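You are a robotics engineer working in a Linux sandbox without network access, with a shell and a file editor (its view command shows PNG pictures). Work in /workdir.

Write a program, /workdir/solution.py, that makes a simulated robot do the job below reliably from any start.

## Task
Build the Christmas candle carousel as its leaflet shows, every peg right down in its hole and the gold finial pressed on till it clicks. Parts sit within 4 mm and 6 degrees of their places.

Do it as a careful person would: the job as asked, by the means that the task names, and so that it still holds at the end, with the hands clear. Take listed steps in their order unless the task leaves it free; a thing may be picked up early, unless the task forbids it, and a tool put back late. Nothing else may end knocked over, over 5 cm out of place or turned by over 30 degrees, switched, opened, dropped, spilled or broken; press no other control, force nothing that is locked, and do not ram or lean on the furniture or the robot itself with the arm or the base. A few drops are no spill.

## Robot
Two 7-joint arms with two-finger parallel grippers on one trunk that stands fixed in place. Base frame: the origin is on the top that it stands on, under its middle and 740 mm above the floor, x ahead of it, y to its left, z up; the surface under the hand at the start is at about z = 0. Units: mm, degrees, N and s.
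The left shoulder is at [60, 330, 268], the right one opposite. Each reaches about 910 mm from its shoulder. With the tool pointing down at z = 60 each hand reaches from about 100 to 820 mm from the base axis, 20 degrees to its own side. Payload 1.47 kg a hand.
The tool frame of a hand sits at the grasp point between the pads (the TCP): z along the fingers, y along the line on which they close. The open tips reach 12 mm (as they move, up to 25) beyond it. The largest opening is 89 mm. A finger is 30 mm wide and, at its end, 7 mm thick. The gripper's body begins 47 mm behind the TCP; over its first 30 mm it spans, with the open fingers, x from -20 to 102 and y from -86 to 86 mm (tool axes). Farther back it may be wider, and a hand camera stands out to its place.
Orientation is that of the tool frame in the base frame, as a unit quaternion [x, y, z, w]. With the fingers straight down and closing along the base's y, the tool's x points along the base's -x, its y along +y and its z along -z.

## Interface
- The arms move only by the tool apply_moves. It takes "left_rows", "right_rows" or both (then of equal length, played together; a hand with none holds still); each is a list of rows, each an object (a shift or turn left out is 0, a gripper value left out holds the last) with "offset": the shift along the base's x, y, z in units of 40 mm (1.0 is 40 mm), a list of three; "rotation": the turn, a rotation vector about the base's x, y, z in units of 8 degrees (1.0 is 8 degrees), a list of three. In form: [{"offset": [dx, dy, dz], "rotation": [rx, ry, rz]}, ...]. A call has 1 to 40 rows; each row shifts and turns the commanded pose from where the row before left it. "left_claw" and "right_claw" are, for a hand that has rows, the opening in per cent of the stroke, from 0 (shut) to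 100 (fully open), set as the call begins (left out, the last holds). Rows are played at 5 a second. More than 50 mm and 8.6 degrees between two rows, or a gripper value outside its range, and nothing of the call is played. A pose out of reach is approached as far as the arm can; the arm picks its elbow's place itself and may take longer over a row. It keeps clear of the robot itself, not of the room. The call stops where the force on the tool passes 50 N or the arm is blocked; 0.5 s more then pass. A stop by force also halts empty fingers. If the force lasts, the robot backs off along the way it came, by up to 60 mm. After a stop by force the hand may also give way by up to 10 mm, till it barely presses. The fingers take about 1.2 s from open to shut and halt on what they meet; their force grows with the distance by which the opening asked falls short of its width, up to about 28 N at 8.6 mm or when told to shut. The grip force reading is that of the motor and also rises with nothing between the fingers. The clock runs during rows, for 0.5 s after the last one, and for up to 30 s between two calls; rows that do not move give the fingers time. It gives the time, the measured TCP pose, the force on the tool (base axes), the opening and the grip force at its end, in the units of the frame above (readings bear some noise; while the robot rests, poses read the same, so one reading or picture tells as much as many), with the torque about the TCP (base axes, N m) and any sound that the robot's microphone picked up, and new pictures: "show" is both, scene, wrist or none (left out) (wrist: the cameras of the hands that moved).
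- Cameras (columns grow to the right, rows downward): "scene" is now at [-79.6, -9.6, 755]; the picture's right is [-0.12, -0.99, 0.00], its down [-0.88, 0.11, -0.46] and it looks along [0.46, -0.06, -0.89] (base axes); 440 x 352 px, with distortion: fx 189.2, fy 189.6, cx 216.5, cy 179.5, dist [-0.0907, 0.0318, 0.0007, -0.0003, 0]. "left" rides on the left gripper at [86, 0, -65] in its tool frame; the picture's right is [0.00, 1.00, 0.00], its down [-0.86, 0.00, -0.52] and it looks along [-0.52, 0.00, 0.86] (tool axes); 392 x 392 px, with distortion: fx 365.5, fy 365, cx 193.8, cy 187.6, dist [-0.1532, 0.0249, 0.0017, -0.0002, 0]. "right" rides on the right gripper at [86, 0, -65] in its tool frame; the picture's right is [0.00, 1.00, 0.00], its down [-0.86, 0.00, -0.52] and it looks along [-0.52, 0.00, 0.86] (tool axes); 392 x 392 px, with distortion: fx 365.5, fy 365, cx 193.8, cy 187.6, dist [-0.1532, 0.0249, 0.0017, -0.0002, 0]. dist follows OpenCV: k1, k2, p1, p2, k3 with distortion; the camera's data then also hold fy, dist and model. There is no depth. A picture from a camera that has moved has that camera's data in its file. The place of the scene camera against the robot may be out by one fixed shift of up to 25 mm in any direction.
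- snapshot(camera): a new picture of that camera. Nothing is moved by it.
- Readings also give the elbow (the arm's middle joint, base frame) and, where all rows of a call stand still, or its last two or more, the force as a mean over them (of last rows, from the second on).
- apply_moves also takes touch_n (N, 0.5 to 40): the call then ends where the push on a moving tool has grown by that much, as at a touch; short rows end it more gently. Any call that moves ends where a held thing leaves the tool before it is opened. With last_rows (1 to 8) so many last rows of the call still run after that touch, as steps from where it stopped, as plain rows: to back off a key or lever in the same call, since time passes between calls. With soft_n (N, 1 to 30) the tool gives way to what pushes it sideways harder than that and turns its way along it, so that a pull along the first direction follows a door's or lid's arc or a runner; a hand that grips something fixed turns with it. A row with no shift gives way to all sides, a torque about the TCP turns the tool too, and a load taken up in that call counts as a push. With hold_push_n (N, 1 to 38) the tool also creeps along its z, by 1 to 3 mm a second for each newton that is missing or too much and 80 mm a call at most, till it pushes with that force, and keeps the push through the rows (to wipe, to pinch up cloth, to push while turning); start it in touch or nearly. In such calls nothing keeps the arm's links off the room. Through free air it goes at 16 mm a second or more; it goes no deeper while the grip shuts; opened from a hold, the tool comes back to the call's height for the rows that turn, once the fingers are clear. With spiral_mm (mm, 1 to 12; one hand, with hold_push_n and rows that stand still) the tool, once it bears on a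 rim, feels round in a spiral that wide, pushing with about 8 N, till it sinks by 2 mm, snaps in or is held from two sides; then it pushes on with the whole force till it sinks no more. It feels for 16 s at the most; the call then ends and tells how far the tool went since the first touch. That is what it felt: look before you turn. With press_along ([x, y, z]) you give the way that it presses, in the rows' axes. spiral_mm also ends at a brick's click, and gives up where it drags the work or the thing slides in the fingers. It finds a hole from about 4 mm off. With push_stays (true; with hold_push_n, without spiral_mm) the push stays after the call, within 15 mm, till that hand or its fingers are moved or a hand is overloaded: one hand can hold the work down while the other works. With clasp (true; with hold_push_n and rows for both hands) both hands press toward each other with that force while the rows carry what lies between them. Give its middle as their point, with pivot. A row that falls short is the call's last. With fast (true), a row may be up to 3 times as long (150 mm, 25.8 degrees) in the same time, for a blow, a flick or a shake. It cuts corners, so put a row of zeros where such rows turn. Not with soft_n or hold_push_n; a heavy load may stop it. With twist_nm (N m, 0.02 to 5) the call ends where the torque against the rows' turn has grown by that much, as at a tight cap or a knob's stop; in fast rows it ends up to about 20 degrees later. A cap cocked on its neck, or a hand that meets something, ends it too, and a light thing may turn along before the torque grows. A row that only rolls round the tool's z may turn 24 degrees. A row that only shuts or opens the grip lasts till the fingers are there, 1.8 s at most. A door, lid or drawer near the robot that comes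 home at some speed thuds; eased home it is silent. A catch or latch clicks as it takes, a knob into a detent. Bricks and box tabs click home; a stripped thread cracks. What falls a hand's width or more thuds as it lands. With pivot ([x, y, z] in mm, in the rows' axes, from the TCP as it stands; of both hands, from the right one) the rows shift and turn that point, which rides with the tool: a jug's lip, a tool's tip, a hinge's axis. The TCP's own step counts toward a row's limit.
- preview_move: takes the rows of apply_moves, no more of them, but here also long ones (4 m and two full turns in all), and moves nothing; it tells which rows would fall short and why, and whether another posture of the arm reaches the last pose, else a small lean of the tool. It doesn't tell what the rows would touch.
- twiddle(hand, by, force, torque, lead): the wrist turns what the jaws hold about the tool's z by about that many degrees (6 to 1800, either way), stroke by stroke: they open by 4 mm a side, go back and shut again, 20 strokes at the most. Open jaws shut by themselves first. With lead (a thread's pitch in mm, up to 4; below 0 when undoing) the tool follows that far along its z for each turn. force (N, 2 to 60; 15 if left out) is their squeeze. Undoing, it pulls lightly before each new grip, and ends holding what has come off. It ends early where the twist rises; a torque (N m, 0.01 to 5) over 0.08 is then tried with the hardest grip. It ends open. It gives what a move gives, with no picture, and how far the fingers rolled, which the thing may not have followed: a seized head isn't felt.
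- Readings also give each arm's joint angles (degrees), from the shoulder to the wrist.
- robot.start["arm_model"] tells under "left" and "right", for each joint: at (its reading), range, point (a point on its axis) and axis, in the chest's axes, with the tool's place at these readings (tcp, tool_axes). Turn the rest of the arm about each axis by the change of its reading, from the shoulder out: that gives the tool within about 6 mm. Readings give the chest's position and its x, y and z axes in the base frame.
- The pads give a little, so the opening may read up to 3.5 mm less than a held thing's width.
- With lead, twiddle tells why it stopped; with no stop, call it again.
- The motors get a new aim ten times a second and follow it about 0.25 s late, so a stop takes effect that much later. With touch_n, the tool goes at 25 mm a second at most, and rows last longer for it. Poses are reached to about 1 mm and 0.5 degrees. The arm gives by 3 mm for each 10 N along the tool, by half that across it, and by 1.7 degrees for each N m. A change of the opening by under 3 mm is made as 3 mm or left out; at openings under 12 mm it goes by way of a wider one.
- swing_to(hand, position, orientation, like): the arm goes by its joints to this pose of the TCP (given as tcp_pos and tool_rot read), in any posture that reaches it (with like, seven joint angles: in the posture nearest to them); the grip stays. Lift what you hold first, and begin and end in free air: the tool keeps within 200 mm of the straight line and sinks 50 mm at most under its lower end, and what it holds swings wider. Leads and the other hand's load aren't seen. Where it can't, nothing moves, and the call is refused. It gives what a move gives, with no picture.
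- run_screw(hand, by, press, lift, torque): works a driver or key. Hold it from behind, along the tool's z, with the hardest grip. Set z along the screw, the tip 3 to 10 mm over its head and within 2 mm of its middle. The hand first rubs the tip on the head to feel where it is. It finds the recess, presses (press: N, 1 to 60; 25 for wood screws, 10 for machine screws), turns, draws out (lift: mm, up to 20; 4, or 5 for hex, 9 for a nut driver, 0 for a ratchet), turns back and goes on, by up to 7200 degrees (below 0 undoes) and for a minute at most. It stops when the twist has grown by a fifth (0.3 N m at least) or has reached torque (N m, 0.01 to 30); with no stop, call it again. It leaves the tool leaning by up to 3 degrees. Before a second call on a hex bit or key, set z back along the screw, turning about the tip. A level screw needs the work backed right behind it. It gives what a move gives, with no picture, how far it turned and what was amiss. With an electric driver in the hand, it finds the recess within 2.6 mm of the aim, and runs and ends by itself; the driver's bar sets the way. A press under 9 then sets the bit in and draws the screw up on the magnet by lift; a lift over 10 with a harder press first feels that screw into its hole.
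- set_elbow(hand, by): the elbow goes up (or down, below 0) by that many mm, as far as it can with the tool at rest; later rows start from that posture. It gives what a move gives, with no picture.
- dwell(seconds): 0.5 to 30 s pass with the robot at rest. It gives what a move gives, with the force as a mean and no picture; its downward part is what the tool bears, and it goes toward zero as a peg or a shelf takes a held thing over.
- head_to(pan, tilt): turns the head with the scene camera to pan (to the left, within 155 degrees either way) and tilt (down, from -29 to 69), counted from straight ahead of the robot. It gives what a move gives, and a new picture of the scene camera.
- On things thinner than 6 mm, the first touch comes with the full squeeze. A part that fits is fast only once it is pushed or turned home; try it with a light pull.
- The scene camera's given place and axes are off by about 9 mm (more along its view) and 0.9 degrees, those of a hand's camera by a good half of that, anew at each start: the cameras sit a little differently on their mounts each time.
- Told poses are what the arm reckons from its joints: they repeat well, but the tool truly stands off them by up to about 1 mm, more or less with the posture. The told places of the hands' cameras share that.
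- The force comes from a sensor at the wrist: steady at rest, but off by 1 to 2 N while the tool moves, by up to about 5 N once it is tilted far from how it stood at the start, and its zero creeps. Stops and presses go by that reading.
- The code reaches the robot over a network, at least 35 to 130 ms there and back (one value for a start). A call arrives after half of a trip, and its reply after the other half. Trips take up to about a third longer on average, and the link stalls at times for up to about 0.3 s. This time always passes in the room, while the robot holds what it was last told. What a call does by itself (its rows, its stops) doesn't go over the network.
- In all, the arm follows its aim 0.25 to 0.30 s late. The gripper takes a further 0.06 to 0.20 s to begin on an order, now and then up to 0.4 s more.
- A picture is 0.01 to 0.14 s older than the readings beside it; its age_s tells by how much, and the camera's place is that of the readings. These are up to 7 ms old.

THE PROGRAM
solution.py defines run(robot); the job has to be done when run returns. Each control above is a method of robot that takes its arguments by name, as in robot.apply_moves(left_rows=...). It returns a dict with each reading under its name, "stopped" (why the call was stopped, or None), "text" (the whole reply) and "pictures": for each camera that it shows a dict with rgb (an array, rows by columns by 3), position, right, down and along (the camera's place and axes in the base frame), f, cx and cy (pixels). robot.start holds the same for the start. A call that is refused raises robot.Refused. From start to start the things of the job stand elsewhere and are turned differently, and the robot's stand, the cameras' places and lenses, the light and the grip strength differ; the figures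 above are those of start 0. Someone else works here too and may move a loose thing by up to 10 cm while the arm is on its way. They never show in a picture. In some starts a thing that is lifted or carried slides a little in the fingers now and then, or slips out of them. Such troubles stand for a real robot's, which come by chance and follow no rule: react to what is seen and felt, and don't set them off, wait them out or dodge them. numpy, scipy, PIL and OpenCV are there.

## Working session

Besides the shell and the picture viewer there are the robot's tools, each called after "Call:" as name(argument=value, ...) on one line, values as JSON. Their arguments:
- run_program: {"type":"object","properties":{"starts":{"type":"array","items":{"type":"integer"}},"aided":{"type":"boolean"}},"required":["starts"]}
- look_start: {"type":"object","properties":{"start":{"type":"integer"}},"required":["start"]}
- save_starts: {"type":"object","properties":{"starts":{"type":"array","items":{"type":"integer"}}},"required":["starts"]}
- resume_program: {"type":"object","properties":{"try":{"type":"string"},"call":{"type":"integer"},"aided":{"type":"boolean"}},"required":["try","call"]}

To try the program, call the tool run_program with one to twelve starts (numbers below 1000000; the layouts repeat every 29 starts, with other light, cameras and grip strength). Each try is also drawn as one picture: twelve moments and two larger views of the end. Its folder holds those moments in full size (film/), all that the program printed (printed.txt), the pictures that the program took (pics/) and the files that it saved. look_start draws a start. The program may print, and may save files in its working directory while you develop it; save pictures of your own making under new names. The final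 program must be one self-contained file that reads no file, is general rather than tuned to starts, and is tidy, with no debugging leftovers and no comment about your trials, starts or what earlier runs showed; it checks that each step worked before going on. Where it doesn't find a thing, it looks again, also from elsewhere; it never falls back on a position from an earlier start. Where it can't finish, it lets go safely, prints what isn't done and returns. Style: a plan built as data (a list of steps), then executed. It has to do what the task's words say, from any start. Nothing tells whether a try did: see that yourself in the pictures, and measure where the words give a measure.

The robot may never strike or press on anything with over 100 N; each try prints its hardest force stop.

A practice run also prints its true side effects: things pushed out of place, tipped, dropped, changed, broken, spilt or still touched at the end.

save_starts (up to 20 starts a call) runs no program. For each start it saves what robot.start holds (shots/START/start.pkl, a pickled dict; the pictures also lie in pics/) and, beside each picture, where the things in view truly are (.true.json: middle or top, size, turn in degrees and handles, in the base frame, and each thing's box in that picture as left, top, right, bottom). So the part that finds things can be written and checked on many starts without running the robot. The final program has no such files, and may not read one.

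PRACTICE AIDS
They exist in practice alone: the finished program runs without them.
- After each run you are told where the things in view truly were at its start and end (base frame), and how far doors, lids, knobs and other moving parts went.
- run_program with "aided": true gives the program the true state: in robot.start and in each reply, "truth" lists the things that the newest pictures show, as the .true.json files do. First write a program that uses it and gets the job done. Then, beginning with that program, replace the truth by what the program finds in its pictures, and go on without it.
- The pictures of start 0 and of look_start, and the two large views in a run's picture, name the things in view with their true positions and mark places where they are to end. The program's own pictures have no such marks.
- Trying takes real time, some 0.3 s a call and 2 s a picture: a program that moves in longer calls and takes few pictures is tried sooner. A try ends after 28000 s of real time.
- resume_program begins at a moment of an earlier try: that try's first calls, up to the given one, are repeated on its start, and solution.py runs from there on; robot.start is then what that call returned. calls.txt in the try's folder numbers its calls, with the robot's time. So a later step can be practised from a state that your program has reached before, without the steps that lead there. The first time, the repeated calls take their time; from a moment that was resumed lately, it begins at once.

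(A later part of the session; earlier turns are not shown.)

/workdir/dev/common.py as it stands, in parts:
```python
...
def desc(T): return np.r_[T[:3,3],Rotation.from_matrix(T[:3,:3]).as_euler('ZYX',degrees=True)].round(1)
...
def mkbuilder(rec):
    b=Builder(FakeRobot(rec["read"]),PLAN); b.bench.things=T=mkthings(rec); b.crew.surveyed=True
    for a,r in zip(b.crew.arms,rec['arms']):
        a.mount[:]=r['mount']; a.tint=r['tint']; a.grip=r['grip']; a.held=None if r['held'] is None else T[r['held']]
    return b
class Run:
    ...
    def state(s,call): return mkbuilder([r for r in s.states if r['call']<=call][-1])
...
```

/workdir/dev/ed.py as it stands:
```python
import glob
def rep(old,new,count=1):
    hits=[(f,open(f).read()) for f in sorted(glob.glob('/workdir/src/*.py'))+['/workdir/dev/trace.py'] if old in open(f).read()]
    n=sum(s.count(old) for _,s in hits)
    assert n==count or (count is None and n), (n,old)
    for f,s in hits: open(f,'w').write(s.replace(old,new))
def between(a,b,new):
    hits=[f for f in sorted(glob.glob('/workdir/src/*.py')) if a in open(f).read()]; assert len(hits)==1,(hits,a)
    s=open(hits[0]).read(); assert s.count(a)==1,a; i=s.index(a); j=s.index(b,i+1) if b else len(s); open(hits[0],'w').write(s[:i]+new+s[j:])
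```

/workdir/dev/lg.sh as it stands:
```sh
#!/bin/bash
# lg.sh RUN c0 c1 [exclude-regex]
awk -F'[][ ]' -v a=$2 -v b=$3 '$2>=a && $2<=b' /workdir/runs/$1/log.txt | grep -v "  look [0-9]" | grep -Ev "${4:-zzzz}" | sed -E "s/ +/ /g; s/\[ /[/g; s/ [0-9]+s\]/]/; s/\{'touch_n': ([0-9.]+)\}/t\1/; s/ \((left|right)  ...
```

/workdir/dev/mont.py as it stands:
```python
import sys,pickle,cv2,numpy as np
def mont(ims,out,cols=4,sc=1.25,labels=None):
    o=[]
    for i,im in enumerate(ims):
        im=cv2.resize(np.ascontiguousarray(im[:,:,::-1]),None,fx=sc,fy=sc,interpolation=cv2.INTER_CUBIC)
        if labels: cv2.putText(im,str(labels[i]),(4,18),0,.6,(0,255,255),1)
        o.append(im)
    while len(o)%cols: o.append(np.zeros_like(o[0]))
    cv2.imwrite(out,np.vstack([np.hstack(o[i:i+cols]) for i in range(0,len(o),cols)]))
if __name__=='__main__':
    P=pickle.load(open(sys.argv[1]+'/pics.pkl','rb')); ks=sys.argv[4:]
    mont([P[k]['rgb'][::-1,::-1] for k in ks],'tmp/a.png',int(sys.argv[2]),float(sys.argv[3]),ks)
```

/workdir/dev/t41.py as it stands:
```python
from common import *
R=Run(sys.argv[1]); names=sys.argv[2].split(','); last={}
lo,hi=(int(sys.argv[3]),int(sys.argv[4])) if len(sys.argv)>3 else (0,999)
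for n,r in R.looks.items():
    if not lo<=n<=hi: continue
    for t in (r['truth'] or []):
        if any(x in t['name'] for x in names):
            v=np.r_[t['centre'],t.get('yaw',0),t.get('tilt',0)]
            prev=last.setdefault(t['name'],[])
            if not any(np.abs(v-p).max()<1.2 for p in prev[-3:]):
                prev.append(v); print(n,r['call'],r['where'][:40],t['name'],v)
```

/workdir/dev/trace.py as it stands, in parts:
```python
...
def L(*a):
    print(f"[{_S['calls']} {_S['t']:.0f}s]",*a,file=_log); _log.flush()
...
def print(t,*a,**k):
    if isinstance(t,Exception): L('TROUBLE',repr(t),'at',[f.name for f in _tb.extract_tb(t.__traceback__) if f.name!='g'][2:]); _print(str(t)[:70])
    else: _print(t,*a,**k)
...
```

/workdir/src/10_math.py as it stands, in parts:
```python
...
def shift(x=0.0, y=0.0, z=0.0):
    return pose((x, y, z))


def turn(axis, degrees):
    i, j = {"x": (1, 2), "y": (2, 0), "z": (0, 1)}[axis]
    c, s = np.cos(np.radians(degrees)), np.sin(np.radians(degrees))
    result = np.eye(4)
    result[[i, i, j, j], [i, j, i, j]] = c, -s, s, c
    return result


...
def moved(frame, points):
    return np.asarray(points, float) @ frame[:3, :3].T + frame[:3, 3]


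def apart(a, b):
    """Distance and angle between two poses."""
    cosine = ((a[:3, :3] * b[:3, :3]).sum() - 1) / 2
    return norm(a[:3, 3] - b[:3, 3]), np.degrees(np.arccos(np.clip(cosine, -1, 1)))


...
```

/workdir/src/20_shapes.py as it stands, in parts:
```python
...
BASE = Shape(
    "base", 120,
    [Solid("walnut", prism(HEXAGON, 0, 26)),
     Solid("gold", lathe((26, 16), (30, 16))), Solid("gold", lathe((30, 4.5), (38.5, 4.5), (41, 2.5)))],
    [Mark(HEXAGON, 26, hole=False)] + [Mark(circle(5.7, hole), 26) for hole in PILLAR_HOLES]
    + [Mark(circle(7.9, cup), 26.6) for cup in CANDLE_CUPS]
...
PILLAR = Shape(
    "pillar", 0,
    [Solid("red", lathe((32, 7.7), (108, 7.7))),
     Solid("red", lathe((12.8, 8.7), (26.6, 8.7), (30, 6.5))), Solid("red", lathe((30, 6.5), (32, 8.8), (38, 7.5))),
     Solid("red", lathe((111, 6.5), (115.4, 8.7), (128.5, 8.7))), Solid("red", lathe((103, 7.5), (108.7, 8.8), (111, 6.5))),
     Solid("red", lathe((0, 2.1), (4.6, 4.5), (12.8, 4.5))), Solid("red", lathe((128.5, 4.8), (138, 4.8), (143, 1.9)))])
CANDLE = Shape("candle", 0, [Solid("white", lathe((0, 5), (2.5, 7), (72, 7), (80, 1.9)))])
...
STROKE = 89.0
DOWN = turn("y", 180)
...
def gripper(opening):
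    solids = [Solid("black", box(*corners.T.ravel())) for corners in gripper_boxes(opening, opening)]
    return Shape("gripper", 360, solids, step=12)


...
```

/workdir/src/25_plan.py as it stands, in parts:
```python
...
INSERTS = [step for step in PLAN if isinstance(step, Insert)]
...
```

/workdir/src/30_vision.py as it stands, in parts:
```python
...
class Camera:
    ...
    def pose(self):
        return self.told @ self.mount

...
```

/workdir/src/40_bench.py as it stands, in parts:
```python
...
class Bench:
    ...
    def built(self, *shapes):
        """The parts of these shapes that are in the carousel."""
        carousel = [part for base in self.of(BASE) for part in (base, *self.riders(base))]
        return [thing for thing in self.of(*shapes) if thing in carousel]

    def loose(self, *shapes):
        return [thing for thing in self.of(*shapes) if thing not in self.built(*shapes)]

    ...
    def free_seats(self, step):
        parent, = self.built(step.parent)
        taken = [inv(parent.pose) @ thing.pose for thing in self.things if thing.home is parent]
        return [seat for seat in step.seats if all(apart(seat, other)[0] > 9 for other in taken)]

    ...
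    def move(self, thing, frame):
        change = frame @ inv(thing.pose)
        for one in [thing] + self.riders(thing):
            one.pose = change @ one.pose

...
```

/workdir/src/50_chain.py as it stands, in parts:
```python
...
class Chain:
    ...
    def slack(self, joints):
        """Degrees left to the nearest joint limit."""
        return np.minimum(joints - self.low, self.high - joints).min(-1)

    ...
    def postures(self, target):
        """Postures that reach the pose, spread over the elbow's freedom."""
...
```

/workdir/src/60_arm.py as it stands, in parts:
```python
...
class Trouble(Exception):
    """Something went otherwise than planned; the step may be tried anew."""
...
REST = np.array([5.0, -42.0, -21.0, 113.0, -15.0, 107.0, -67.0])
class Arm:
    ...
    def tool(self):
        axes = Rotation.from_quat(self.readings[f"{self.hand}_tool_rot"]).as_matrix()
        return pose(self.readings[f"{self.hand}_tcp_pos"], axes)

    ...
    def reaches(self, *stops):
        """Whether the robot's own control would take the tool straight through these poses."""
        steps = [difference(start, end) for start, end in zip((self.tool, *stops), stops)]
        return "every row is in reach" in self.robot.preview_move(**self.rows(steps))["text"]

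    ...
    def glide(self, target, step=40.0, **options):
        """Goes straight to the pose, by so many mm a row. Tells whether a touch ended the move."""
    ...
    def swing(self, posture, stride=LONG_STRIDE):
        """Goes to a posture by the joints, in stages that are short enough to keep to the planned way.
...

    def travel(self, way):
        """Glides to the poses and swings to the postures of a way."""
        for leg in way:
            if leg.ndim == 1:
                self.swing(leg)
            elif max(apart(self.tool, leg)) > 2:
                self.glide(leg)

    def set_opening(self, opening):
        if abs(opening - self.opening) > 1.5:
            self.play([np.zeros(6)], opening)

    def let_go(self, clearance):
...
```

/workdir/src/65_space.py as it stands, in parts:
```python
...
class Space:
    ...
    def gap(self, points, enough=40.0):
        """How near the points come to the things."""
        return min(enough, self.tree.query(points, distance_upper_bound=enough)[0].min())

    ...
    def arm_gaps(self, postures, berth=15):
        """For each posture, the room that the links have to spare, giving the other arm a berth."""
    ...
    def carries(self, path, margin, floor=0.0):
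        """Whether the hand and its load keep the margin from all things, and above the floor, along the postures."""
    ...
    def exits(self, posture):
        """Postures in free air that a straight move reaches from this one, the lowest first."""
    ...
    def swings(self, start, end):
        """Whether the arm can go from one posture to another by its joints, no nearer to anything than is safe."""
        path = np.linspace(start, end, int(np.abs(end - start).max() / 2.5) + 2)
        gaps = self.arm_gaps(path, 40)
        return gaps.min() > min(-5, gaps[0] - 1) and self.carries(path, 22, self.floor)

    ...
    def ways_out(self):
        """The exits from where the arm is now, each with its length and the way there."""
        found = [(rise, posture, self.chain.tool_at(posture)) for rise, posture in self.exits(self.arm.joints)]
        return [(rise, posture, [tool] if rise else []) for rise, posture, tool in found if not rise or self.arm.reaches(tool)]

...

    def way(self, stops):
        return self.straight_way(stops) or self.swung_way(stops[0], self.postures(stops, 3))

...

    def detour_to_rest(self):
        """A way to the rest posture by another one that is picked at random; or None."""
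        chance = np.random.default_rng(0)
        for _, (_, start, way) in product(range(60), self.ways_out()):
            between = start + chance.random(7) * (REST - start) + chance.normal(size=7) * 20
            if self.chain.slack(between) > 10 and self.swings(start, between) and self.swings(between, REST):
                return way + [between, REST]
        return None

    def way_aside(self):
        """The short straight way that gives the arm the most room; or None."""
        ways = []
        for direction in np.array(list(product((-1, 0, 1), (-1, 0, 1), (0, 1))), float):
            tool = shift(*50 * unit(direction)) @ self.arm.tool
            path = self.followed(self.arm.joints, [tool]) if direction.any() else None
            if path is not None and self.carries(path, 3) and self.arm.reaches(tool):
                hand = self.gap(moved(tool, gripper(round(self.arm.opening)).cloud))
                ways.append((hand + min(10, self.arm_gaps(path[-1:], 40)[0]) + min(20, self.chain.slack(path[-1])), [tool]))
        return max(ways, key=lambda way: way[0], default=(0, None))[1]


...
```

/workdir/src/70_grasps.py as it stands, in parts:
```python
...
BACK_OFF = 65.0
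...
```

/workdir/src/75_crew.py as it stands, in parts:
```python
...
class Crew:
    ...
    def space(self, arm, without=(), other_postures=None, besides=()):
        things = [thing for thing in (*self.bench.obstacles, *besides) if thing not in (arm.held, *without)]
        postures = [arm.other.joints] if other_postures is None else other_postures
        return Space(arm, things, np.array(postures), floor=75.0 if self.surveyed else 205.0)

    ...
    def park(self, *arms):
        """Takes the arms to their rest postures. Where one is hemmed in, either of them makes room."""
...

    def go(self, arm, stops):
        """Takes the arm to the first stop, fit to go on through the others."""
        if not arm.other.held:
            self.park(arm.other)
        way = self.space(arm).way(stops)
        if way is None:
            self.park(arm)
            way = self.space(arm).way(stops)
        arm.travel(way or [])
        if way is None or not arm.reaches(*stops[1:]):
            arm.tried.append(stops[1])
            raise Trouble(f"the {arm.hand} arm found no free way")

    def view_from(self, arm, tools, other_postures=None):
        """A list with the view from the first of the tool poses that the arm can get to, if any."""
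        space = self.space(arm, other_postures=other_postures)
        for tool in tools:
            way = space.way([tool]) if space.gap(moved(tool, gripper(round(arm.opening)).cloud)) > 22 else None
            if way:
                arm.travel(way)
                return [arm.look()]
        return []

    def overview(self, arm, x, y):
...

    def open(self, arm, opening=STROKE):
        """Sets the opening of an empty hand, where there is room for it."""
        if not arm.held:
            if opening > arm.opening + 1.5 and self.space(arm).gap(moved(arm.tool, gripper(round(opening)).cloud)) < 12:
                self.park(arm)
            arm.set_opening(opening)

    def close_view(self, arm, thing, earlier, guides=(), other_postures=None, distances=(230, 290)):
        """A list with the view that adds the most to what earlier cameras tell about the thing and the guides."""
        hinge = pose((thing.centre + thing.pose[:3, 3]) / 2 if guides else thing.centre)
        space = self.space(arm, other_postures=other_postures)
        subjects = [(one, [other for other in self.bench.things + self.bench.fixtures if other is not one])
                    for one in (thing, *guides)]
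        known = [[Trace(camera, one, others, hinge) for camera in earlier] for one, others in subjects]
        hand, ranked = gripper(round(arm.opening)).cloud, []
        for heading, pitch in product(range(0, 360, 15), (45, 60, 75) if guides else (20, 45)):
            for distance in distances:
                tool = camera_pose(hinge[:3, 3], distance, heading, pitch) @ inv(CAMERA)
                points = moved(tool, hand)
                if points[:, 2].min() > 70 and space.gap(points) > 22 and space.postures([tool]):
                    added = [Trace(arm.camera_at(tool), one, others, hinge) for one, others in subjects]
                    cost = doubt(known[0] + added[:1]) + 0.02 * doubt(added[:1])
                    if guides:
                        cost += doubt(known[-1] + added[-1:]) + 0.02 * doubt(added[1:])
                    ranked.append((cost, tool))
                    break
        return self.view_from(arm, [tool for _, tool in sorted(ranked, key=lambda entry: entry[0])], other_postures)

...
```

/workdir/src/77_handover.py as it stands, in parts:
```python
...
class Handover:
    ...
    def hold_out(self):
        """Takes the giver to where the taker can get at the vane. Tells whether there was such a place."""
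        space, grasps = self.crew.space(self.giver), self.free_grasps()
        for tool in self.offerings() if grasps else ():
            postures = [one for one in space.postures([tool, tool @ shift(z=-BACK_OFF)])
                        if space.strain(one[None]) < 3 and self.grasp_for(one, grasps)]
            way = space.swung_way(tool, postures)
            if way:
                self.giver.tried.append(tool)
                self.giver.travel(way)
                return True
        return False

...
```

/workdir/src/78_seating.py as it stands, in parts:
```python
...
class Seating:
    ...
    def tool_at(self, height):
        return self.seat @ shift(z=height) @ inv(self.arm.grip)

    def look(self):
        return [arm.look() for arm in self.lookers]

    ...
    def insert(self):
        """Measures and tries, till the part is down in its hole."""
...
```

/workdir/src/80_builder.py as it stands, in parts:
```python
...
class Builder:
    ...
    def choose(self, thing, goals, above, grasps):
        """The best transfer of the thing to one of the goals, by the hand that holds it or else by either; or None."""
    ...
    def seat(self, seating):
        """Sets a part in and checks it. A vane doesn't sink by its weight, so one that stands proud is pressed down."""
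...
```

```bash
cd /workdir && W=170 dev/lg.sh 024_start73 812 840 "\. .*look"; python3 dev/t41.py 024_start73 crown,pillar,hub,candle 160 190 2>&1 | tail -25
```

```text
[812] . turn_over/turn_over/meet/go/travel/swing r [371.1 -90.1 345. ] F [-0.9 -0.5 0.1] w 22.1 
[814] gauge vane [171, 172] True 0.81 dgrip [-0.5 -0.1 0.3 2.4 0.7 2.1]
[815] . turn_over/turn_over/shut_on/glide r [371. -80.2 344.9] F [-0.9 -0.3 0.3] w 22.1 
[816] . turn_over/turn_over/shut_on/glide r [360. -38.3 337.7] F [-0.9 -0.5 0.4] w 22.1 t4 
[817] . turn_over/turn_over/shut_on/glide r [356.4 -27.8 336.1] F [-0.6 -0.5 0.3] w 22.1 t3 
[818] . turn_over/turn_over/shut_on/set_opening r [356.6 -27.9 335.6] F [-0.1 -0.7 0.4] w 12.0 {'right_claw': 0.0} 
[819] . turn_over/turn_over/let_go/set_opening l [340.2 30.6 325.6] F [-0.2 -0.8 0.4] w 19.9 {'left_claw': 22.471910112359552} 
[820] . turn_over/turn_over/glide l [339.8 96.1 331.5] F [0. -0.7 0.2] w 19.9 
[820] === advance setting 6 x vane on the hub real 2078 cpu 330 mem 265
[820] choose vane [340. 1.7 330.9 -0.1 -0.1 80.2] firm-direct 0.1 s -> ('right', 'cost', 5.1, 'grasp', [17.0, 0.0, 29.6, 180.0, -15.0, 180.0], 'take', [14.7, 2.4, 80.5], 
[821] . approach/open/set_opening l [339.7 96.1 331.3] F [0. -0.6 0.2] w 88.8 {'left_claw': 100.0} 
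[822] . approach/go/park/travel/swing l [264.5 483.6 441. ] F [-0.2 -0.1 0.5] w 88.8 
[823] . approach/go/travel/glide r [356.5 -28.2 376.4] F [-0.8 -0.4 0.2] w 12.0 
[824] . approach/go/travel/swing r [319.1 -85.9 333.5] F [-0.8 -0.4 0.9] w 12.0 
[825] . approach/go/travel/swing r [379.7 -190.8 337.5] F [-1. 0.5 1.5] w 12.0 
[826] . approach/go/travel/glide r [380. -191.4 297.2] F [-1. 0.1 1.6] w 12.0 
[827] refit hub [173] 0.77 d [-0.1 -0.1 -0.2 0.3 -0. 0. ] -> [350.4 -175.6 189.4 30.4 -0.8 -2.3]
[827] gauge vane [173] True 0.65 dgrip [-14.4 0.9 1.6 -2.7 -44.7 2.3]
[827] measure vane [173] True 0.65 dgrip [-14.4 0.9 1.6 -2.7 -44.7 2.3]
[827] === advance setting 6 x vane on the hub real 2095 cpu 331 mem 265
[827] choose vane [378.3 -190.1 262.3 -33.6 -47.1 3.4] firm-direct 0.1 s -> ('right', 'cost', 3.7, 'grasp', [27.1, 1.0, 22.3, -178.0, -59.8, -178.4], 'take', [-29.6, 12.5
[828] . approach/go/travel/glide r [378.8 -191.7 336.7] F [-1. 0.3 1.4] w 12.0 
[829] . approach/go/travel/swing r [389.1 -195.5 330.2] F [-0.7 0.1 0.7] w 12.0 
[830] . approach/go/travel/glide r [389.2 -195.7 290.1] F [-0.9 -0.1 0.9] w 12.0 
[831] refit hub [174] 0.74 d [-0.1 0.7 0.3 0.5 0. 0. ] -> [350.4 -174.9 189.8 30.4 -1.1 -1.8]
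[831] gauge vane [174] True 0.8 dgrip [-0.1 -0.4 0.1 1. -0.9 -1.3]
[831] measure vane [174] True 0.8 dgrip [-0.1 -0.4 0.1 1. -0.9 -1.3]
[832] . seat/lower_to/glide r [390.3 -196.9 266.8] F [-1. -0.1 1.1] w 12.0 t4 
[832] at [-1.1 0.4 29.2 0.2 -0.1 -0.1] t4
[835] refit hub [175, 176] 0.62 d [-6. 3.7 -0.3 -1.9 -2.8 0.3] -> [344.4 -171.2 189.5 30.8 -2.5 -4.8]
[835] gauge vane [175, 176] True 0.58 dgrip [4.1 0.5 5.6 -1.9 7.2 -4.5]
[835] measure vane [175, 176] True 0.58 dgrip [4.1 0.5 5.6 -1.9 7.2 -4.5]
[836] . seat/lower_to/glide r [385.6 -191.9 265.2] F [-0.8 0. 0.9] w 12.0 t4 
[836] at [-1.5 0.1 21.6 -0.1 0.1 0.1] t4
[838] refit hub [177, 178] 0.66 d [-2.4 0.4 -0.3 -0.4 -1.3 -0.2] -> [342. -170.8 189.3 30.7 -3.4 -5.9]
[838] gauge vane [177, 178] True 0.57 dgrip [10.1 0.2 -7.6 7.2 38.4 2.9]
[838] measure vane [177, 178] True 0.57 dgrip [10.1 0.2 -7.6 7.2 38.4 2.9]
[839] . seat/lower_to/glide r [365.8 -185.9 269.2] F [-1.2 0.3 1.3] w 12.0 t4 
[839] at [-2.1 1.8 22.4 -0. -0.2 -0.1] t4
160 759 seat/looks_right/look turned pillar [ 315. -109.   84.  -92.    0.]
160 759 seat/looks_right/look turned pillar [ 310. -244.   84.  -93.    0.]
160 759 seat/looks_right/look turned pillar [ 429. -181.   84.  -93.    0.]
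160 759 seat/looks_right/look candle [ 265. -175.   51.  -76.    0.]
160 759 seat/looks_right/look candle [ 397. -105.   51.  -91.    0.]
160 759 seat/looks_right/look candle [ 392. -254.   51.  -47.    0.]
160 759 seat/looks_right/look three-cornered crown [ 342. -160.  154.   28.    0.]
160 759 seat/looks_right/look fan hub [ 350. -176.  202.   90.    2.]
175 833 seat/insert/post_onlooker turned pillar [ 312. -107.   84.  -92.    3.]
175 833 seat/insert/post_onlooker turned pillar [ 308. -242.   84.  -93.    3.]
175 833 seat/insert/post_onlooker turned pillar [ 427. -179.   84.  -93.    3.]
175 833 seat/insert/post_onlooker three-cornered crown [ 337. -157.  155.   28.    0.]
175 833 seat/insert/post_onlooker fan hub [ 343. -172.  202.   90.    5.]
177 837 seat/insert/look turned pillar [ 306. -242.   84.  -93.    4.]
177 837 seat/insert/look three-cornered crown [ 335. -156.  155.   28.    0.]
177 837 seat/insert/look fan hub [ 340. -171.  201.   90.    7.]
178 838 seat/insert/look turned pillar [ 311. -107.   84.  -92.    4.]
181 850 seat/looks_right/look fan hub [ 340. -172.  201.   90.    5.]
```

```bash
cd /workdir && W=230 dev/lg.sh 024_start62 441 466 "\. .*look"; python3 dev/t41.py 024_start62 pillar,candle,base 90 102 2>&1 | tail -25
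```

```text
[441] refit base [94, 95] 0.7 d [-0.2 -0. -0. -0. 0. -0.2] -> [334.7 187.2 -0.2 25.7 -0. -0. ]
[441] refit candle [94, 95] 0.86 d [1. 1.1 -0.1 0.5 -0.3 0. ] -> [249.9 194.7 10.8 25.7 -0.5 0.2]
[441] SEATED candle [1.4, 0.6, -0.1, 0.3, -0.5, 0.0] 0.86
[441] === advance setting 3 x candle on the base real 1202 cpu 180 mem 262
[441] choose candle [471.1 -18.6 27.7 -66.5 81. 91.4] firm-direct 2.1 s -> ('left', 'cost', 8.0, 'grasp', [-23.8, 6.4, 62.6, 165.0, 45.0, 180.0], 'take', [-163.9, 44.9, -8.5], 'leave', [397.0, 278.6, 73.6, -124.3, -45.0, 0.0], 'go
[442] . take/get_hold/park/travel/glide r [230.6 183.6 183.6] F [-0.2 -0.1 -0.5] w 23.6 
[443] . take/get_hold/park/travel/swing r [265.6 -481.8 440.4] F [-0.3 0.3 -0.5] w 23.6 
[444] . take/get_hold/open/set_opening l [295.5 273.9 158.2] F [1.4 -2.2 1.6] w 24.5 {'left_claw': 26.96629213483146} 
[445] . take/get_hold/go/travel/glide l [293.5 274.1 248.8] F [-0.1 -2.2 1.1] w 24.5 
[446] . take/get_hold/go/travel/swing l [371.2 213.3 214.2] F [-0.5 -0.2 1.3] w 24.5 
[447] . take/get_hold/go/travel/swing l [373.3 -64.8 188. ] F [1.8 0.3 0.6] w 24.5 
[448] . take/get_hold/go/travel/glide l [372.3 -67.4 96.8] F [1.9 0.1 0.6] w 24.5 
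[449] refit stand [96] 0.8 d [0.4 0. -0.3 -0. 0.1 0.1] -> [364.7 -35.6 -0.1 10.1 0. 0. ]
[449] refit candle [96] 0.95 d [0.2 0.3 0.4 0.5 -1.2 -0.1] -> [471.2 -18.3 28.1 -58.5 80.9 99.6]
[449] refit stand [96, 80, 81] 0.88 d [-0. -0. -0.2 0. -0. 0. ] -> [364.7 -35.6 -0.2 10.1 0. 0. ]
[449] refit candle [96, 80, 81] 0.89 d [0. 0.1 -0.5 -0.3 0.7 0.1] -> [471.3 -18.3 27.7 -62.9 81. 95.1]
[450] . take/get_hold/shut_on/glide l [379.3 -63.2 89.9] F [1.8 0. 0.4] w 24.5 
[451] . take/get_hold/shut_on/glide l [406.3 -49.2 59.3] F [1.8 0.2 0.4] w 24.5 t4 
[452] . take/get_hold/shut_on/glide l [413.5 -43.8 51.1] F [1.9 0. 0.5] w 24.5 t3 
[453] . take/get_hold/shut_on/set_opening l [413.6 -43.9 51.2] F [1.9 0. 0.7] w 13.9 {'left_claw': 0.0} 
[454] . take/glide l [413.4 -43.9 71.5] F [1.9 0.1 0.1] w 13.9 
[455] . take/glide l [413.3 -43.7 101.5] F [2.1 0. 0. ] w 13.9 
[456] . approach/open/set_opening r [264.5 -483.2 440.1] F [-0.1 -0.1 -0.4] w 88.7 {'right_claw': 100.0} 
[457] . approach/go/travel/glide l [412.7 -42.3 249.7] F [1.9 0.1 0.4] w 13.9 
[458] . approach/go/travel/swing l [419.1 203.8 215. ] F [-0.6 -0.8 1.5] w 13.9 
[459] . approach/go/travel/swing l [396.2 278.7 273.6] F [0. -3.3 0.8] w 13.9 
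[460] . approach/go/travel/glide l [396.9 279. 124.8] F [-0.2 -3.5 0.9] w 13.9 
[461] refit base [97] 0.6 d [-1.6 2.6 0.1 -0. 0. 2.5] -> [333.1 189.7 -0.1 28.2 0. -0. ]
[461] gauge candle [97] True 0.74 dgrip [1.4 0.2 -0.9 -0.2 0.4 0.2]
[461] measure candle [97] True 0.74 dgrip [1.4 0.2 -0.9 -0.2 0.4 0.2]
[462] . seat/go/travel/glide l [391.2 282.5 124.5] F [0. -3.5 0.8] w 13.9 
[463] . seat/lower_to/glide l [391.5 282.4 100.9] F [-0.3 -3.2 1. ] w 13.9 t4 
[463] at [0.4 -0.3 27.1 -0. -0. -0.2] t4
[466] refit base [98, 99] 0.61 d [0.4 -0.3 -0. -0. -0. 0.2] -> [333.5 189.4 -0.1 28.4 0. -0. ]
[466] gauge candle [98, 99] True 0.82 dgrip [-0.7 0.2 0.6 0.1 -1. 0.6]
[466] measure candle [98, 99] True 0.82 dgrip [-0.7 0.2 0.6 0.1 -1. 0.6]
[466] FALLEN ['pillar', 'pillar', 'candle'] [98, 99]
[466] TROUBLE Trouble("the carousel isn't as it was") at ['advance', 'add_part', 'fit_in', 'seat', 'insert']
92 429 seat/insert/post_onlooker candle [ 248.  193.   78. -124.    2.]
92 429 seat/insert/post_onlooker candle [434. -34.  28. -68.  90.]
94 440 seat/looks_right/look candle [ 249.  193.   51. -123.    0.]
95 441 seat/looks_right/look candle [373. 109.  51. -94.   0.]
96 449 take/get_hold/last_look carousel base [333. 190.  21. -92.   0.]
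96 449 take/get_hold/last_look turned pillar [ 332.   59.   32. -144.   93.]
96 449 take/get_hold/last_look turned pillar [320. 252.  35. 112.  89.]
96 449 take/get_hold/last_look turned pillar [326. 284.  79. -58.  37.]
96 449 take/get_hold/last_look candle [426.  58.   7. 146.  90.]
96 449 take/get_hold/last_look candle [ 247.  192.   51. -117.    0.]
96 449 take/get_hold/last_look candle [434. -34.  28. -68.  90.]
97 461 approach/look turned pillar [328. 286.  77. -58.  39.]
97 461 approach/look candle [384. 259. 102. -57.   1.]
98 464 seat/insert/post_onlooker turned pillar [ 332.   59.   32. -144.   93.]
98 464 seat/insert/post_onlooker turned pillar [320. 252.  34. 112.  90.]
98 464 seat/insert/post_onlooker turned pillar [331. 289.  74. -58.  44.]
98 464 seat/insert/post_onlooker candle [426.  58.   7. 146.  90.]
98 464 seat/insert/post_onlooker candle [ 247.  192.   51. -117.    0.]
98 464 seat/insert/post_onlooker candle [379. 263.  79. -55.   1.]
100 472 recover/audit/look_at_carousel/view_from turned pillar [332. 290.  73. -58.  46.]
100 472 recover/audit/look_at_carousel/view_from candle [ 264.  485.  409. -158.   44.]
101 475 recover/audit/look_at_carousel/view_from turned pillar [ 332.   59.   32. -144.   93.]
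101 475 recover/audit/look_at_carousel/view_from turned pillar [320. 252.  34. 112.  90.]
101 475 recover/audit/look_at_carousel/view_from candle [426.  58.   7. 146.  90.]
101 475 recover/audit/look_at_carousel/view_from candle [ 247.  192.   51. -117.    0.]
```

```bash
cd /workdir/dev && cat > t42.py <<'E'
from common import *
R=Run('024_start62'); b=R.state(441); L,Rr=b.crew.arms
print(desc(L.tool@DOWN),desc(Rr.tool@DOWN))
for p in b.bench.built(PILLAR,CANDLE):
    print(p.shape.name,desc(p.pose),[round(cKDTree(p.cloud).query(moved(L.tool,gripper(o).cloud))[0].min(),1) for o in (89,70,50,35,24)],round(cKDTree(p.cloud).query(moved(Rr.tool,gripper(24).cloud))[0].min(),1))
E
python3 t42.py; sed -n '438,450p' ../runs/024_start62/calls.txt | cut -c1-330; ls ../runs/024_start62/film
```

```text
[ 295.   273.5  158.1 -119.8  -28.8    0. ] [231.7 185.1 144.   25.9 -15.6  -0.3]
pillar [412.7 181.3  12.3  25.7   0.2  -0.2] [np.float64(83.2), np.float64(83.4), np.float64(86.9), np.float64(90.6), np.float64(93.7)] 144.6
pillar [290.6 122.7  12.9  25.7   0.2   0.2] [np.float64(108.2), np.float64(107.5), np.float64(106.7), np.float64(108.9), np.float64(111.1)] 38.4
pillar [300.9 257.2  11.7  25.7  -0.   -0. ] [np.float64(24.6), np.float64(14.4), np.float64(4.6), np.float64(2.6), np.float64(0.9)] 65.0
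candle [372.1 109.6  11.4  25.7   0.1   0. ] [np.float64(143.6), np.float64(145.1), np.float64(148.1), np.float64(152.9), np.float64(157.0)] 131.2
candle [249.9 194.7  10.8  25.7  -0.5   0.2] [np.float64(104.3), np.float64(95.3), np.float64(88.4), np.float64(85.2), np.float64(83.9)] 34.0
438 483.1 s preview_move
439 483.2 s preview_move
440 483.3 s preview_move
441 483.4 s preview_move
442 483.6 s preview_move
443 483.7 s preview_move
444 485.1 s apply_moves
445 488.0 s swing_to
446 490.9 s swing_to
447 491.4 s preview_move
448 491.5 s preview_move
449 491.7 s preview_move
450 491.8 s preview_move
00_0s.png
01_49s.png
02_84s.png
03_175s.png
04_243s.png
05_374s.png
06_514s.png
07_742s.png
08_868s.png
09_1071s.png
10_1260s.png
11_1563s.png
```

```bash
cd /workdir && W=250 dev/lg.sh 024_start62 580 626 "\. .*look|refit|travel" | head -50
```

```text
[589] forget vane [461.6 352.3 19.6 178.6 -10.1 -0.5]
[589] found vane 0.89 [472.3 337.6 18.4 135.5 -2.2 -25.3]
[589] found pillar 0.82 [386. 277.5 35. -70.5 85.8 88. ]
[593] choose pillar [386.2 277.6 33.8 -69.7 85.8 88.9] turn-relay 0.3 s -> None
[593] choose pillar [386.2 277.6 33.8 -69.7 85.8 88.9] make-relay 9.4 s -> ('left', 'cost', 15.4, 'grasp', [-21.6, 3.5, 17.4, -8.5, 83.5, -0.0], 'take', [-158.1, -6.6, -4.3], 'leave', [166.6, 92.4, 30.6, 150.1, -6.5, -1.0], 'goal', [-120.0, 82.5, 90.
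[594] . put_aside/relay/take/get_hold/open/set_opening l [288.3 306. 155.9] F [0.2 -1.8 0.4] w 35.3 {'left_claw': 39.325842696629216} 
[598] . put_aside/relay/take/get_hold/shut_on/glide l [378.6 268.4 110.8] F [-0.6 -1.6 0.4] w 35.3 
[599] . put_aside/relay/take/get_hold/shut_on/glide l [372.7 269.6 67.2] F [-0.5 -1.5 0.5] w 35.3 t4 
[600] . put_aside/relay/take/get_hold/shut_on/glide l [371. 269.8 56.1] F [-0.5 -1.5 0.6] w 35.3 t3 
[601] . put_aside/relay/take/get_hold/shut_on/set_opening l [370.9 269.8 56. ] F [-0.6 -1.4 0.5] w 16.7 {'left_claw': 0.0} 
[602] . put_aside/relay/take/glide l [371.8 269.2 76.3] F [-0.5 -1.7 0. ] w 16.7 
[603] . put_aside/relay/take/glide l [371.4 269.4 111.1] F [-0.5 -1.4 0.2] w 16.7 
[607] . put_aside/relay/lay_down/glide l [166.8 92.9 41.9] F [-0.5 -1.1 0.3] w 16.7 t4 
[608] . put_aside/relay/lay_down/glide l [167. 92.2 30.9] F [-0.4 -1.5 0.4] w 16.7 t1.5 
[609] . put_aside/relay/lay_down/let_go/set_opening l [166.9 92.2 30.8] F [-0.4 -1.4 0.6] w 26.7 {'left_claw': 30.0} 
[610] . put_aside/relay/lay_down/glide l [172. 86.7 95.2] F [-0.4 -1.4 0.4] w 26.7 
[613] . put_aside/relay/lay_down/find_anew/inspect/open/set_opening r [264.9 -483. 440.6] F [0.5 -0.5 -0.4] w 88.3 {'right_claw': 100.0} 
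[622] forget pillar [181.9 84. 8.2 -119.3 82.9 90.3]
[622] found pillar 0.86 [181.4 84.3 8. -118.7 -83.4 89.1]
[622] === advance setting 3 x pillar on the base real 1942 cpu 376 mem 262
[622] choose pillar [181.4 84.3 8. -118.7 -83.4 89.1] firm-direct 5.0 s -> ('right', 'cost', 8.9, 'grasp', [25.2, 0.0, 120.6, 180.0, -55.0, 180.0], 'take', [-34.3, -34.6, 8.1], 'leave', [278.4, 240.6, 133.0, -136.6, 54.9, -0.0], 'goal', [-136.6, -0.1
[623] . take/get_hold/open/set_opening r [125. 123.8 144.8] F [0.5 -0.4 -0.1] w 35.6 {'right_claw': 39.662921348314605} 
[624] TROUBLE Trouble('the right arm found no free way') at ['advance', 'add_part', 'fit_in', 'take', 'get_hold', 'go']
[624] === advance setting 3 x pillar on the base real 1963 cpu 383 mem 262
[624] choose pillar [181.4 84.3 8. -118.7 -83.4 89.1] firm-direct 4.5 s -> ('right', 'cost', 11.5, 'grasp', [25.2, -0.0, 120.6, -0.0, 55.0, 180.0], 'take', [145.7, 34.6, -8.1], 'leave', [278.4, 240.6, 133.0, 43.4, -54.9, 0.0], 'goal', [-136.6, -0.1, 
[624] TROUBLE Trouble('the right arm found no free way') at ['advance', 'add_part', 'fit_in', 'take', 'get_hold', 'go']
[624] === advance setting 3 x pillar on the base real 1979 cpu 389 mem 262
[624] choose pillar [181.4 84.3 8. -118.7 -83.4 89.1] firm-direct 3.5 s -> ('left', 'cost', 12.3, 'grasp', [25.2, -0.0, 120.6, -0.0, 55.0, 180.0], 'take', [145.7, 34.6, -8.1], 'leave', [309.9, 279.3, 132.9, -121.5, -55.1, -0.1], 'goal', [58.4, 0.1, 0
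[625] . take/get_hold/open/set_opening l [264.9 483.2 440.6] F [-0.5 -1.5 0.4] w 35.6 {'left_claw': 39.662921348314605} 
[625] TROUBLE Trouble('the left arm found no free way') at ['advance', 'add_part', 'fit_in', 'take', 'get_hold', 'go']
[625] === advance setting 3 x pillar on the base real 1992 cpu 394 mem 262
[625] choose pillar [181.4 84.3 8. -118.7 -83.4 89.1] firm-direct 2.4 s -> ('left', 'cost', 13.9, 'grasp', [25.2, 0.0, 120.6, 180.0, -55.0, 180.0], 'take', [-34.3, -34.6, 8.1], 'leave', [303.9, 282.0, 132.9, 73.5, 55.1, 0.1], 'goal', [73.4, 0.1, 0.1]
[625] TROUBLE Trouble('the left arm found no free way') at ['advance', 'add_part', 'fit_in', 'take', 'get_hold', 'go']
[625] === advance setting 3 x pillar on the base real 1998 cpu 397 mem 262
[625] choose pillar [181.4 84.3 8. -118.7 -83.4 89.1] firm-direct 4.7 s -> ('right', 'cost', 16.8, 'grasp', [23.0, -0.0, 127.4, -0.0, 35.0, 180.0], 'take', [141.0, 54.4, -11.4], 'leave', [276.5, 246.9, 139.8, 28.4, -34.9, -0.0], 'goal', [-151.6, -0.1
[625] TROUBLE Trouble('the right arm found no free way') at ['advance', 'add_part', 'fit_in', 'take', 'get_hold', 'go']
[625] === advance setting 3 x pillar on the base real 2009 cpu 404 mem 262
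[625] choose pillar [181.4 84.3 8. -118.7 -83.4 89.1] firm-direct 3.5 s -> ('right', 'cost', 19.1, 'grasp', [25.2, 0.0, 120.6, 180.0, -55.0, 180.0], 'take', [-34.3, -34.6, 8.1], 'leave', [278.4, 240.6, 133.0, -136.6, 54.9, -0.0], 'goal', [-136.6, -0.
[625] TROUBLE Trouble('the right arm found no free way') at ['advance', 'add_part', 'fit_in', 'take', 'get_hold', 'go']
[625] === advance setting 3 x pillar on the base real 2018 cpu 408 mem 262
[625] choose pillar [181.4 84.3 8. -118.7 -83.4 89.1] firm-direct 3.5 s -> ('left', 'cost', 19.8, 'grasp', [24.5, -0.0, 123.8, -0.0, 45.0, 180.0], 'take', [143.8, 44.5, -9.3], 'leave', [308.4, 236.3, 136.1, 118.3, -45.0, 0.2], 'goal', [-61.6, -0.0, -
[625] TROUBLE Trouble('the left arm found no free way') at ['advance', 'add_part', 'fit_in', 'take', 'get_hold', 'go']
[625] === advance setting 3 x pillar on the base real 2033 cpu 414 mem 262
[625] choose pillar [181.4 84.3 8. -118.7 -83.4 89.1] firm-direct 3.5 s -> ('left', 'cost', 22.7, 'grasp', [25.2, 0.0, 120.6, 180.0, -55.0, 180.0], 'take', [-34.3, -34.6, 8.1], 'leave', [303.9, 282.0, 132.9, 73.5, 55.1, 0.1], 'goal', [73.4, 0.1, 0.1]
[625] TROUBLE Trouble('the left arm found no free way') at ['advance', 'add_part', 'fit_in', 'take', 'get_hold', 'go']
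[625] === advance setting 3 x pillar on the base real 2045 cpu 419 mem 262
[625] choose pillar [181.4 84.3 8. -118.7 -83.4 89.1] firm-direct 4.5 s -> ('right', 'cost', 24.0, 'grasp', [25.2, -0.0, 120.6, -0.0, 55.0, 180.0], 'take', [145.7, 34.6, -8.1], 'leave', [278.4, 240.6, 133.0, 43.4, -54.9, 0.0], 'goal', [-136.6, -0.1, 
[625] TROUBLE Trouble('the right arm found no free way') at ['advance', 'add_part', 'fit_in', 'take', 'get_hold', 'go']
[625] === advance setting 3 x pillar on the base real 2055 cpu 425 mem 262
[625] choose pillar [181.4 84.3 8. -118.7 -83.4 89.1] firm-direct 4.4 s -> ('right', 'cost', 27.9, 'grasp', [25.2, 0.0, 120.6, 180.0, -55.0, 180.0], 'take', [-34.3, -34.6, 8.1], 'leave', [278.4, 240.6, 133.0, -136.6, 54.9, -0.0], 'goal', [-136.6, -0.
```

```bash
cd /workdir/dev && cat > t42.py <<'E'
from common import *
R=Run('024_start62'); b=mkbuilder([r for r in R.states if r['call']==625][0]); L,Rr=b.crew.arms
print(L.joints,Rr.joints)
t=b.bench.loose(PILLAR)[0]; step=[s for s in INSERTS if s.shape is PILLAR][0]; parent,=b.bench.built(BASE)
seats=[(0,parent.pose@seat@turn('z',spin)) for seat in b.bench.free_seats(step) for spin in range(0,360,15)]
tr=b.choose(t,seats,48,firm_grasps); arm=tr.arm; tool=t.pose@tr.grasp.frame
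stops=[tool@shift(z=-BACK_OFF),tool,shift(z=48)@tool]
for wo in ([],[t]):
    sp=b.crew.space(arm,wo); P=sp.postures(stops,3); print(arm.hand,P)
    for p in P: print([(d,) for d,_ in sp.exits(p)],[sp.swings(arm.joints,e) for _,e in sp.exits(p)])
    print(sp.way(stops) is not None, len(sp.ways_out()))
    for p in P:
      for d,e in sp.exits(p):
        path=np.linspace(arm.joints,e,60); print(d,sp.arm_gaps(path,40).min(),sp.carries(path,22,75))
E
python3 t42.py
```

```text
[  5.  -41.9 -21.  113.  -15.1 107.  -67. ] [  5.  -42.1 -21.1 112.9 -14.9 107.  -67.1]
right [array([ 74.65,  34.24,  36.31, 102.97, -46.14,  81.25, -17.  ]), array([-110.36,  -36.76, -137.08,  102.56,  -49.59,   83.93,  -15.  ]), array([-14.99, -95.2 ,  84.29, 101.49,  58.73,  92.08, -87.  ])]
[(0,)] [np.False_]
[(0,), (40,)] [np.False_, np.False_]
[(0,), (40,)] [np.False_, np.False_]
False 6
0 -71.08324880411361 False
0 -64.37899587276775 False
40 -61.92886920195337 False
0 -86.75013726906428 True
40 -90.42756488247632 True
right [array([ 74.65,  34.24,  36.31, 102.97, -46.14,  81.25, -17.  ]), array([-110.36,  -36.76, -137.08,  102.56,  -49.59,   83.93,  -15.  ]), array([-14.99, -95.2 ,  84.29, 101.49,  58.73,  92.08, -87.  ])]
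[(0,)] [np.False_]
[(0,), (40,)] [np.False_, np.False_]
[(0,), (40,)] [np.False_, np.False_]
False 6
0 -71.08324880411361 False
0 -64.37899587276775 False
40 -61.92886920195337 False
0 -86.75013726906428 True
40 -90.42756488247632 True
```

```bash
cd /workdir && grep -n -B1 -A14 "^def fingers\|^def gripper(" src/20_shapes.py | head -50; cat > tmp/p18.py <<'E'
import sys; sys.path.insert(0,'/workdir/dev')
from ed import *
between('    def detour_to_rest(self):','    def way_aside(self):','''    def detour_to_rest(self):
        return self.detour(self.chain.tool_at(REST), [REST])

''')
rep('''    def way(self, stops):
''','''    def detour(self, target, postures):
        """As swung_way, but through one more posture that is picked at random."""
        chance, starts = np.random.default_rng(), self.ways_out()
        pairs = list(product(starts, [end for posture in postures for _, end in self.exits(posture)]))
        for (_, start, way), end in islice(cycle(pairs), 600):
            between = start + chance.random(7) * (end - start) + chance.normal(size=7) * 20
            if self.chain.slack(between) > 10 and self.swings(start, between) and self.swings(between, end):
                return way + [between, end, target]
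        return None

    def way(self, stops):
''')
between('    def go(self, arm, stops):','    def view_from(','''    def go(self, arm, stops):
        """Takes the arm to the first stop, fit to go on through the others."""
        if not arm.other.held:
            self.park(arm.other)
        way = self.space(arm).way(stops)
        if way is None:
            self.park(arm)
            space = self.space(arm)
            way = space.way(stops) or space.detour(stops[0], space.postures(stops, 2))
        if not (way and arm.travel(way) and arm.reaches(*stops[1:])):
            arm.tried.append(stops[1])
            raise Trouble(f"the {arm.hand} arm found no free way")

''')
rep('''            if way:
                arm.travel(way)
                return [arm.look()]
''','''            if way and arm.travel(way):
                return [arm.look()]
''')
rep('''                self.giver.tried.append(tool)
                self.giver.travel(way)
                return True
''','''                self.giver.tried.append(tool)
                if self.giver.travel(way):
                    return True
''')
between('    def travel(self, way):','    def set_opening(','''    def travel(self, way):
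        """Glides to the poses and swings to the postures of a way. Tells whether it has got to the end."""
        for leg in way:
            if leg.ndim == 1:
                self.swing(leg)
            elif max(apart(self.tool, leg)) > 2:
                if not self.reaches(leg):
                    return False
                self.glide(leg)
        return True

''')
between('    def open(self, arm, opening=STROKE):','    def close_view(','''    def open(self, arm, opening=STROKE):
        """Sets the opening of an empty hand, where the fingers have room to move."""
        if not arm.held and abs(opening - arm.opening) > 1.5:
            swept = np.vstack([gripper(round(passed)).cloud for passed in np.linspace(arm.opening, opening, 5)[1:]])
            if self.space(arm).gap(moved(arm.tool, swept)) < 12:
                self.park(arm)
            arm.set_opening(opening)

''')
E
python3 tmp/p18.py; sed -n 1,25p src/10_math.py
```

```text
258-@lru_cache(maxsize=None)
259:def fingers(opening):
260-    return Shape("fingers", 360, [Solid("black", box(*corners.T.ravel())) for corners in finger_boxes(opening)], step=3)
261-
262-
263-@lru_cache(maxsize=None)
264:def gripper(opening):
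265-    solids = [Solid("black", box(*corners.T.ravel())) for corners in gripper_boxes(opening, opening)]
266-    return Shape("gripper", 360, solids, step=12)
267-
268-
269-def box_corners(boxes):
270-    return np.array([corner for low, high in boxes for corner in product(*zip(low, high))])
271-
272-
273-def box_distance(boxes, points):
274-    """Distance of each point from each box, as boxes by points; below zero inside."""
275-    beyond = np.abs(points - boxes.mean(1)[:, None]) - (boxes[:, 1] - boxes[:, 0])[:, None] / 2
276-    outside = np.maximum(beyond, 0)
277-    return np.sqrt(np.einsum("bpi,bpi->bp", outside, outside)) + np.minimum(beyond.max(2), 0)
"""Builds the candle carousel in the order of its leaflet.

Poses are 4x4 matrices in the base frame; lengths are in mm and angles in degrees.
"""
from collections import Counter
from contextlib import suppress
from dataclasses import dataclass
from functools import cached_property, lru_cache
from itertools import islice, product, takewhile

import cv2
import numpy as np
from scipy.optimize import least_squares
from scipy.spatial import ConvexHull, cKDTree
from scipy.spatial.transform import Rotation

HANDS = ("left", "right")
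SIDE = {"left": 1.0, "right": -1.0}
UP = np.array([0.0, 0.0, 1.0])
inv = np.linalg.inv
norm = np.linalg.norm


# ---------------------------------------------------------------- poses
```

```bash
cd /workdir && for d in runs/02[1-4]_*; do grep -q "twist hub" $d/log.txt && echo $(basename $d) $(grep "twist hub" $d/log.txt | sed -E 's/.*twist hub//; s/ +/ /g' | uniq | tr '\n' '|' | cut -c1-200); done
```

```text
021_start10 7.3 [1.2 1.9]| 7.2 [0.9 1.3]| 0.4 [0.1 0.2]| 0.3 [1.3 1.6]|
021_start14 3.2 [1.6 1.3]| 3.5 [0.7 2.1]| -0.0 [0.2 0.7]| -0.2 [0.6 1.6]|
021_start15 3.5 [1.1 2.1]| 3.5 [1.9 2. ]| 0.4 [ 1.1 -0.1]| -0.1 [-0. 0.3]| 0.0 [1.4 2.4]|
021_start18 1.9 [1.7 0.1]| 2.0 [1.3 0.7]| -0.0 [-0.1 0.1]| -0.1 [1.8 0.7]|
021_start33 8.3 [1. 0.9]| 8.1 [1.8 0.3]| 0.2 [-0.4 0. ]| 0.2 [0.7 1.3]|
021_start34 1.8 [1.7 1.2]| 1.7 [1.7 1.1]| 0.1 [0.1 0.8]| 0.1 [1.2 1.8]|
021_start38 1.7 [ 1.3 -0.1]| 1.7 [ 1.6 -0.1]| -0.3 [ 0.3 -0.3]| -0.2 [0.1 1.1]|
021_start41 -6.7 [2.1 0.3]| -6.5 [ 1.4 -0.1]| -0.3 [ 0.7 -0.3]| -0.2 [1.5 0.2]|
021_start6 0.9 [0.5 1.4]|
021_start7 0.9 [1.8 0.4]| 0.9 [2.2 0.1]| 0.2 [0.9 0.2]| 0.1 [2.3 0.7]|
021_start8 2.2 [ 2.3 -0.3]| 1.9 [2.1 2.7]| 0.2 [0.8 0.8]| -0.3 [ 0.4 -0.1]| -0.2 [1.8 0.4]|
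022_start30 -6.1 [2.6 0.5]| -6.2 [1.6 0.7]| -0.1 [0.4 0.7]| -0.1 [2. 1.]|
022_start31 -7.1 [ 1. -1.3]| -7.3 [ 0.9 -1.4]| 0.2 [0.4 0.1]| 0.1 [0.5 0.3]|
022_start42 1.1 [-1.1 1.2]| 1.2 [-0.3 0.5]| 0.3 [0.6 0. ]| 0.3 [0.4 1.2]|
022_start46 -6.7 [0.2 1. ]| -6.7 [-0.5 0.6]| -0.2 [-0.5 0.2]| -0.1 [0.1 0.8]|
022_start48 -1.5 [1.1 1.5]| -1.6 [0.4 1.1]| 0.0 [0. 0.1]| 0.1 [1.4 1.8]|
023_start58 4.3 [1.6 2.3]| 4.6 [1.3 3. ]| -0.1 [0.4 0.8]| -0.3 [2.1 1.7]|
023_start60 4.4 [0.8 2.1]| 4.1 [0.2 1.5]| 0.1 [0.1 0.8]| 0.0 [0.6 1.7]|
023_start63 2.2 [-1. 0.2]| 2.2 [-1.7 0.3]| 2.1 [-0.5 -0.2]| 1.8 [0.5 0.3]| 1.6 [-1.1 0.3]| 1.4 [-1.6 -1.1]| 1.2 [-0.4 -0. ]| 1.1 [-0.3 0. ]| 1.2 [-1.9 -0.6]|
023_start67 -4.5 [1.3 2.5]| -4.3 [0.7 2.4]| -0.2 [0.3 0.7]| 0.1 [1.8 2.5]|
023_start69 6.6 [-0.4 0.6]| 6.6 [-0.7 0.9]| 0.1 [ 0. -0.]| 0.0 [0.3 2. ]|
023_start72 0.3 [0.9 1.5]| 0.5 [1.1 1. ]| 0.5 [0.6 0.3]| 0.3 [1.1 1.4]|
024_start59 -1.9 [-0.8 1.4]| -2.2 [-2. 0.2]| 0.2 [-0.9 0.9]| 0.1 [0.1 0.1]| -0.1 [-1.5 0.6]|
024_start61 -0.5 [-0. -0.7]|
024_start66 1.2 [0.8 2.3]| 1.2 [1.2 1.2]| 0.1 [0. 0.6]| 0.0 [0.8 1.9]|
024_start68 1.5 [0.4 1.1]|
024_start73 2.6 [-9.7 6. ]| 2.6 [-10. 7.8]| 2.5 [-9.6 6.4]| 1.7 [-9.5 5.2]| 1.2 [-10. 4.7]|
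024_start74 1.0 [-0.3 2.3]| 1.4 [0.3 1.5]| 0.1 [0.7 1. ]| 0.2 [-0.3 0.6]| 0.2 [-0. 1.5]|
```

```bash
cd /workdir && python3 dev/t41.py 024_start74 base; grep -E "TROUBLE|INJECT" runs/024_start74/log.txt | cut -c1-120
```

```text
1 7 first_survey/calibrate/overview/view_fro carousel base [ 335. -132.   21.  -85.    0.]
62 282 seat/looks_right/look carousel base [ 339. -130.   21.  -89.    0.]
[0 0s] INJECT {'candle': 3, 'toadstool': 1}
[150 309s] INJECT drop toadstool [ 204.9 -417.9   55.    -1.    -0.3   -0.3]
[152 312s] TROUBLE Trouble('the toadstool slipped out of the right hand') at ['advance', 'add_part', 'fit_in', '_tk', '_
[391 763s] INJECT drop candle [ 429.8 -335.7   66.1    0.2   -0.1    0. ]
[393 765s] TROUBLE Trouble('the candle slipped out of the right hand') at ['advance', 'add_part', 'fit_in', '_tk', '_dro
```

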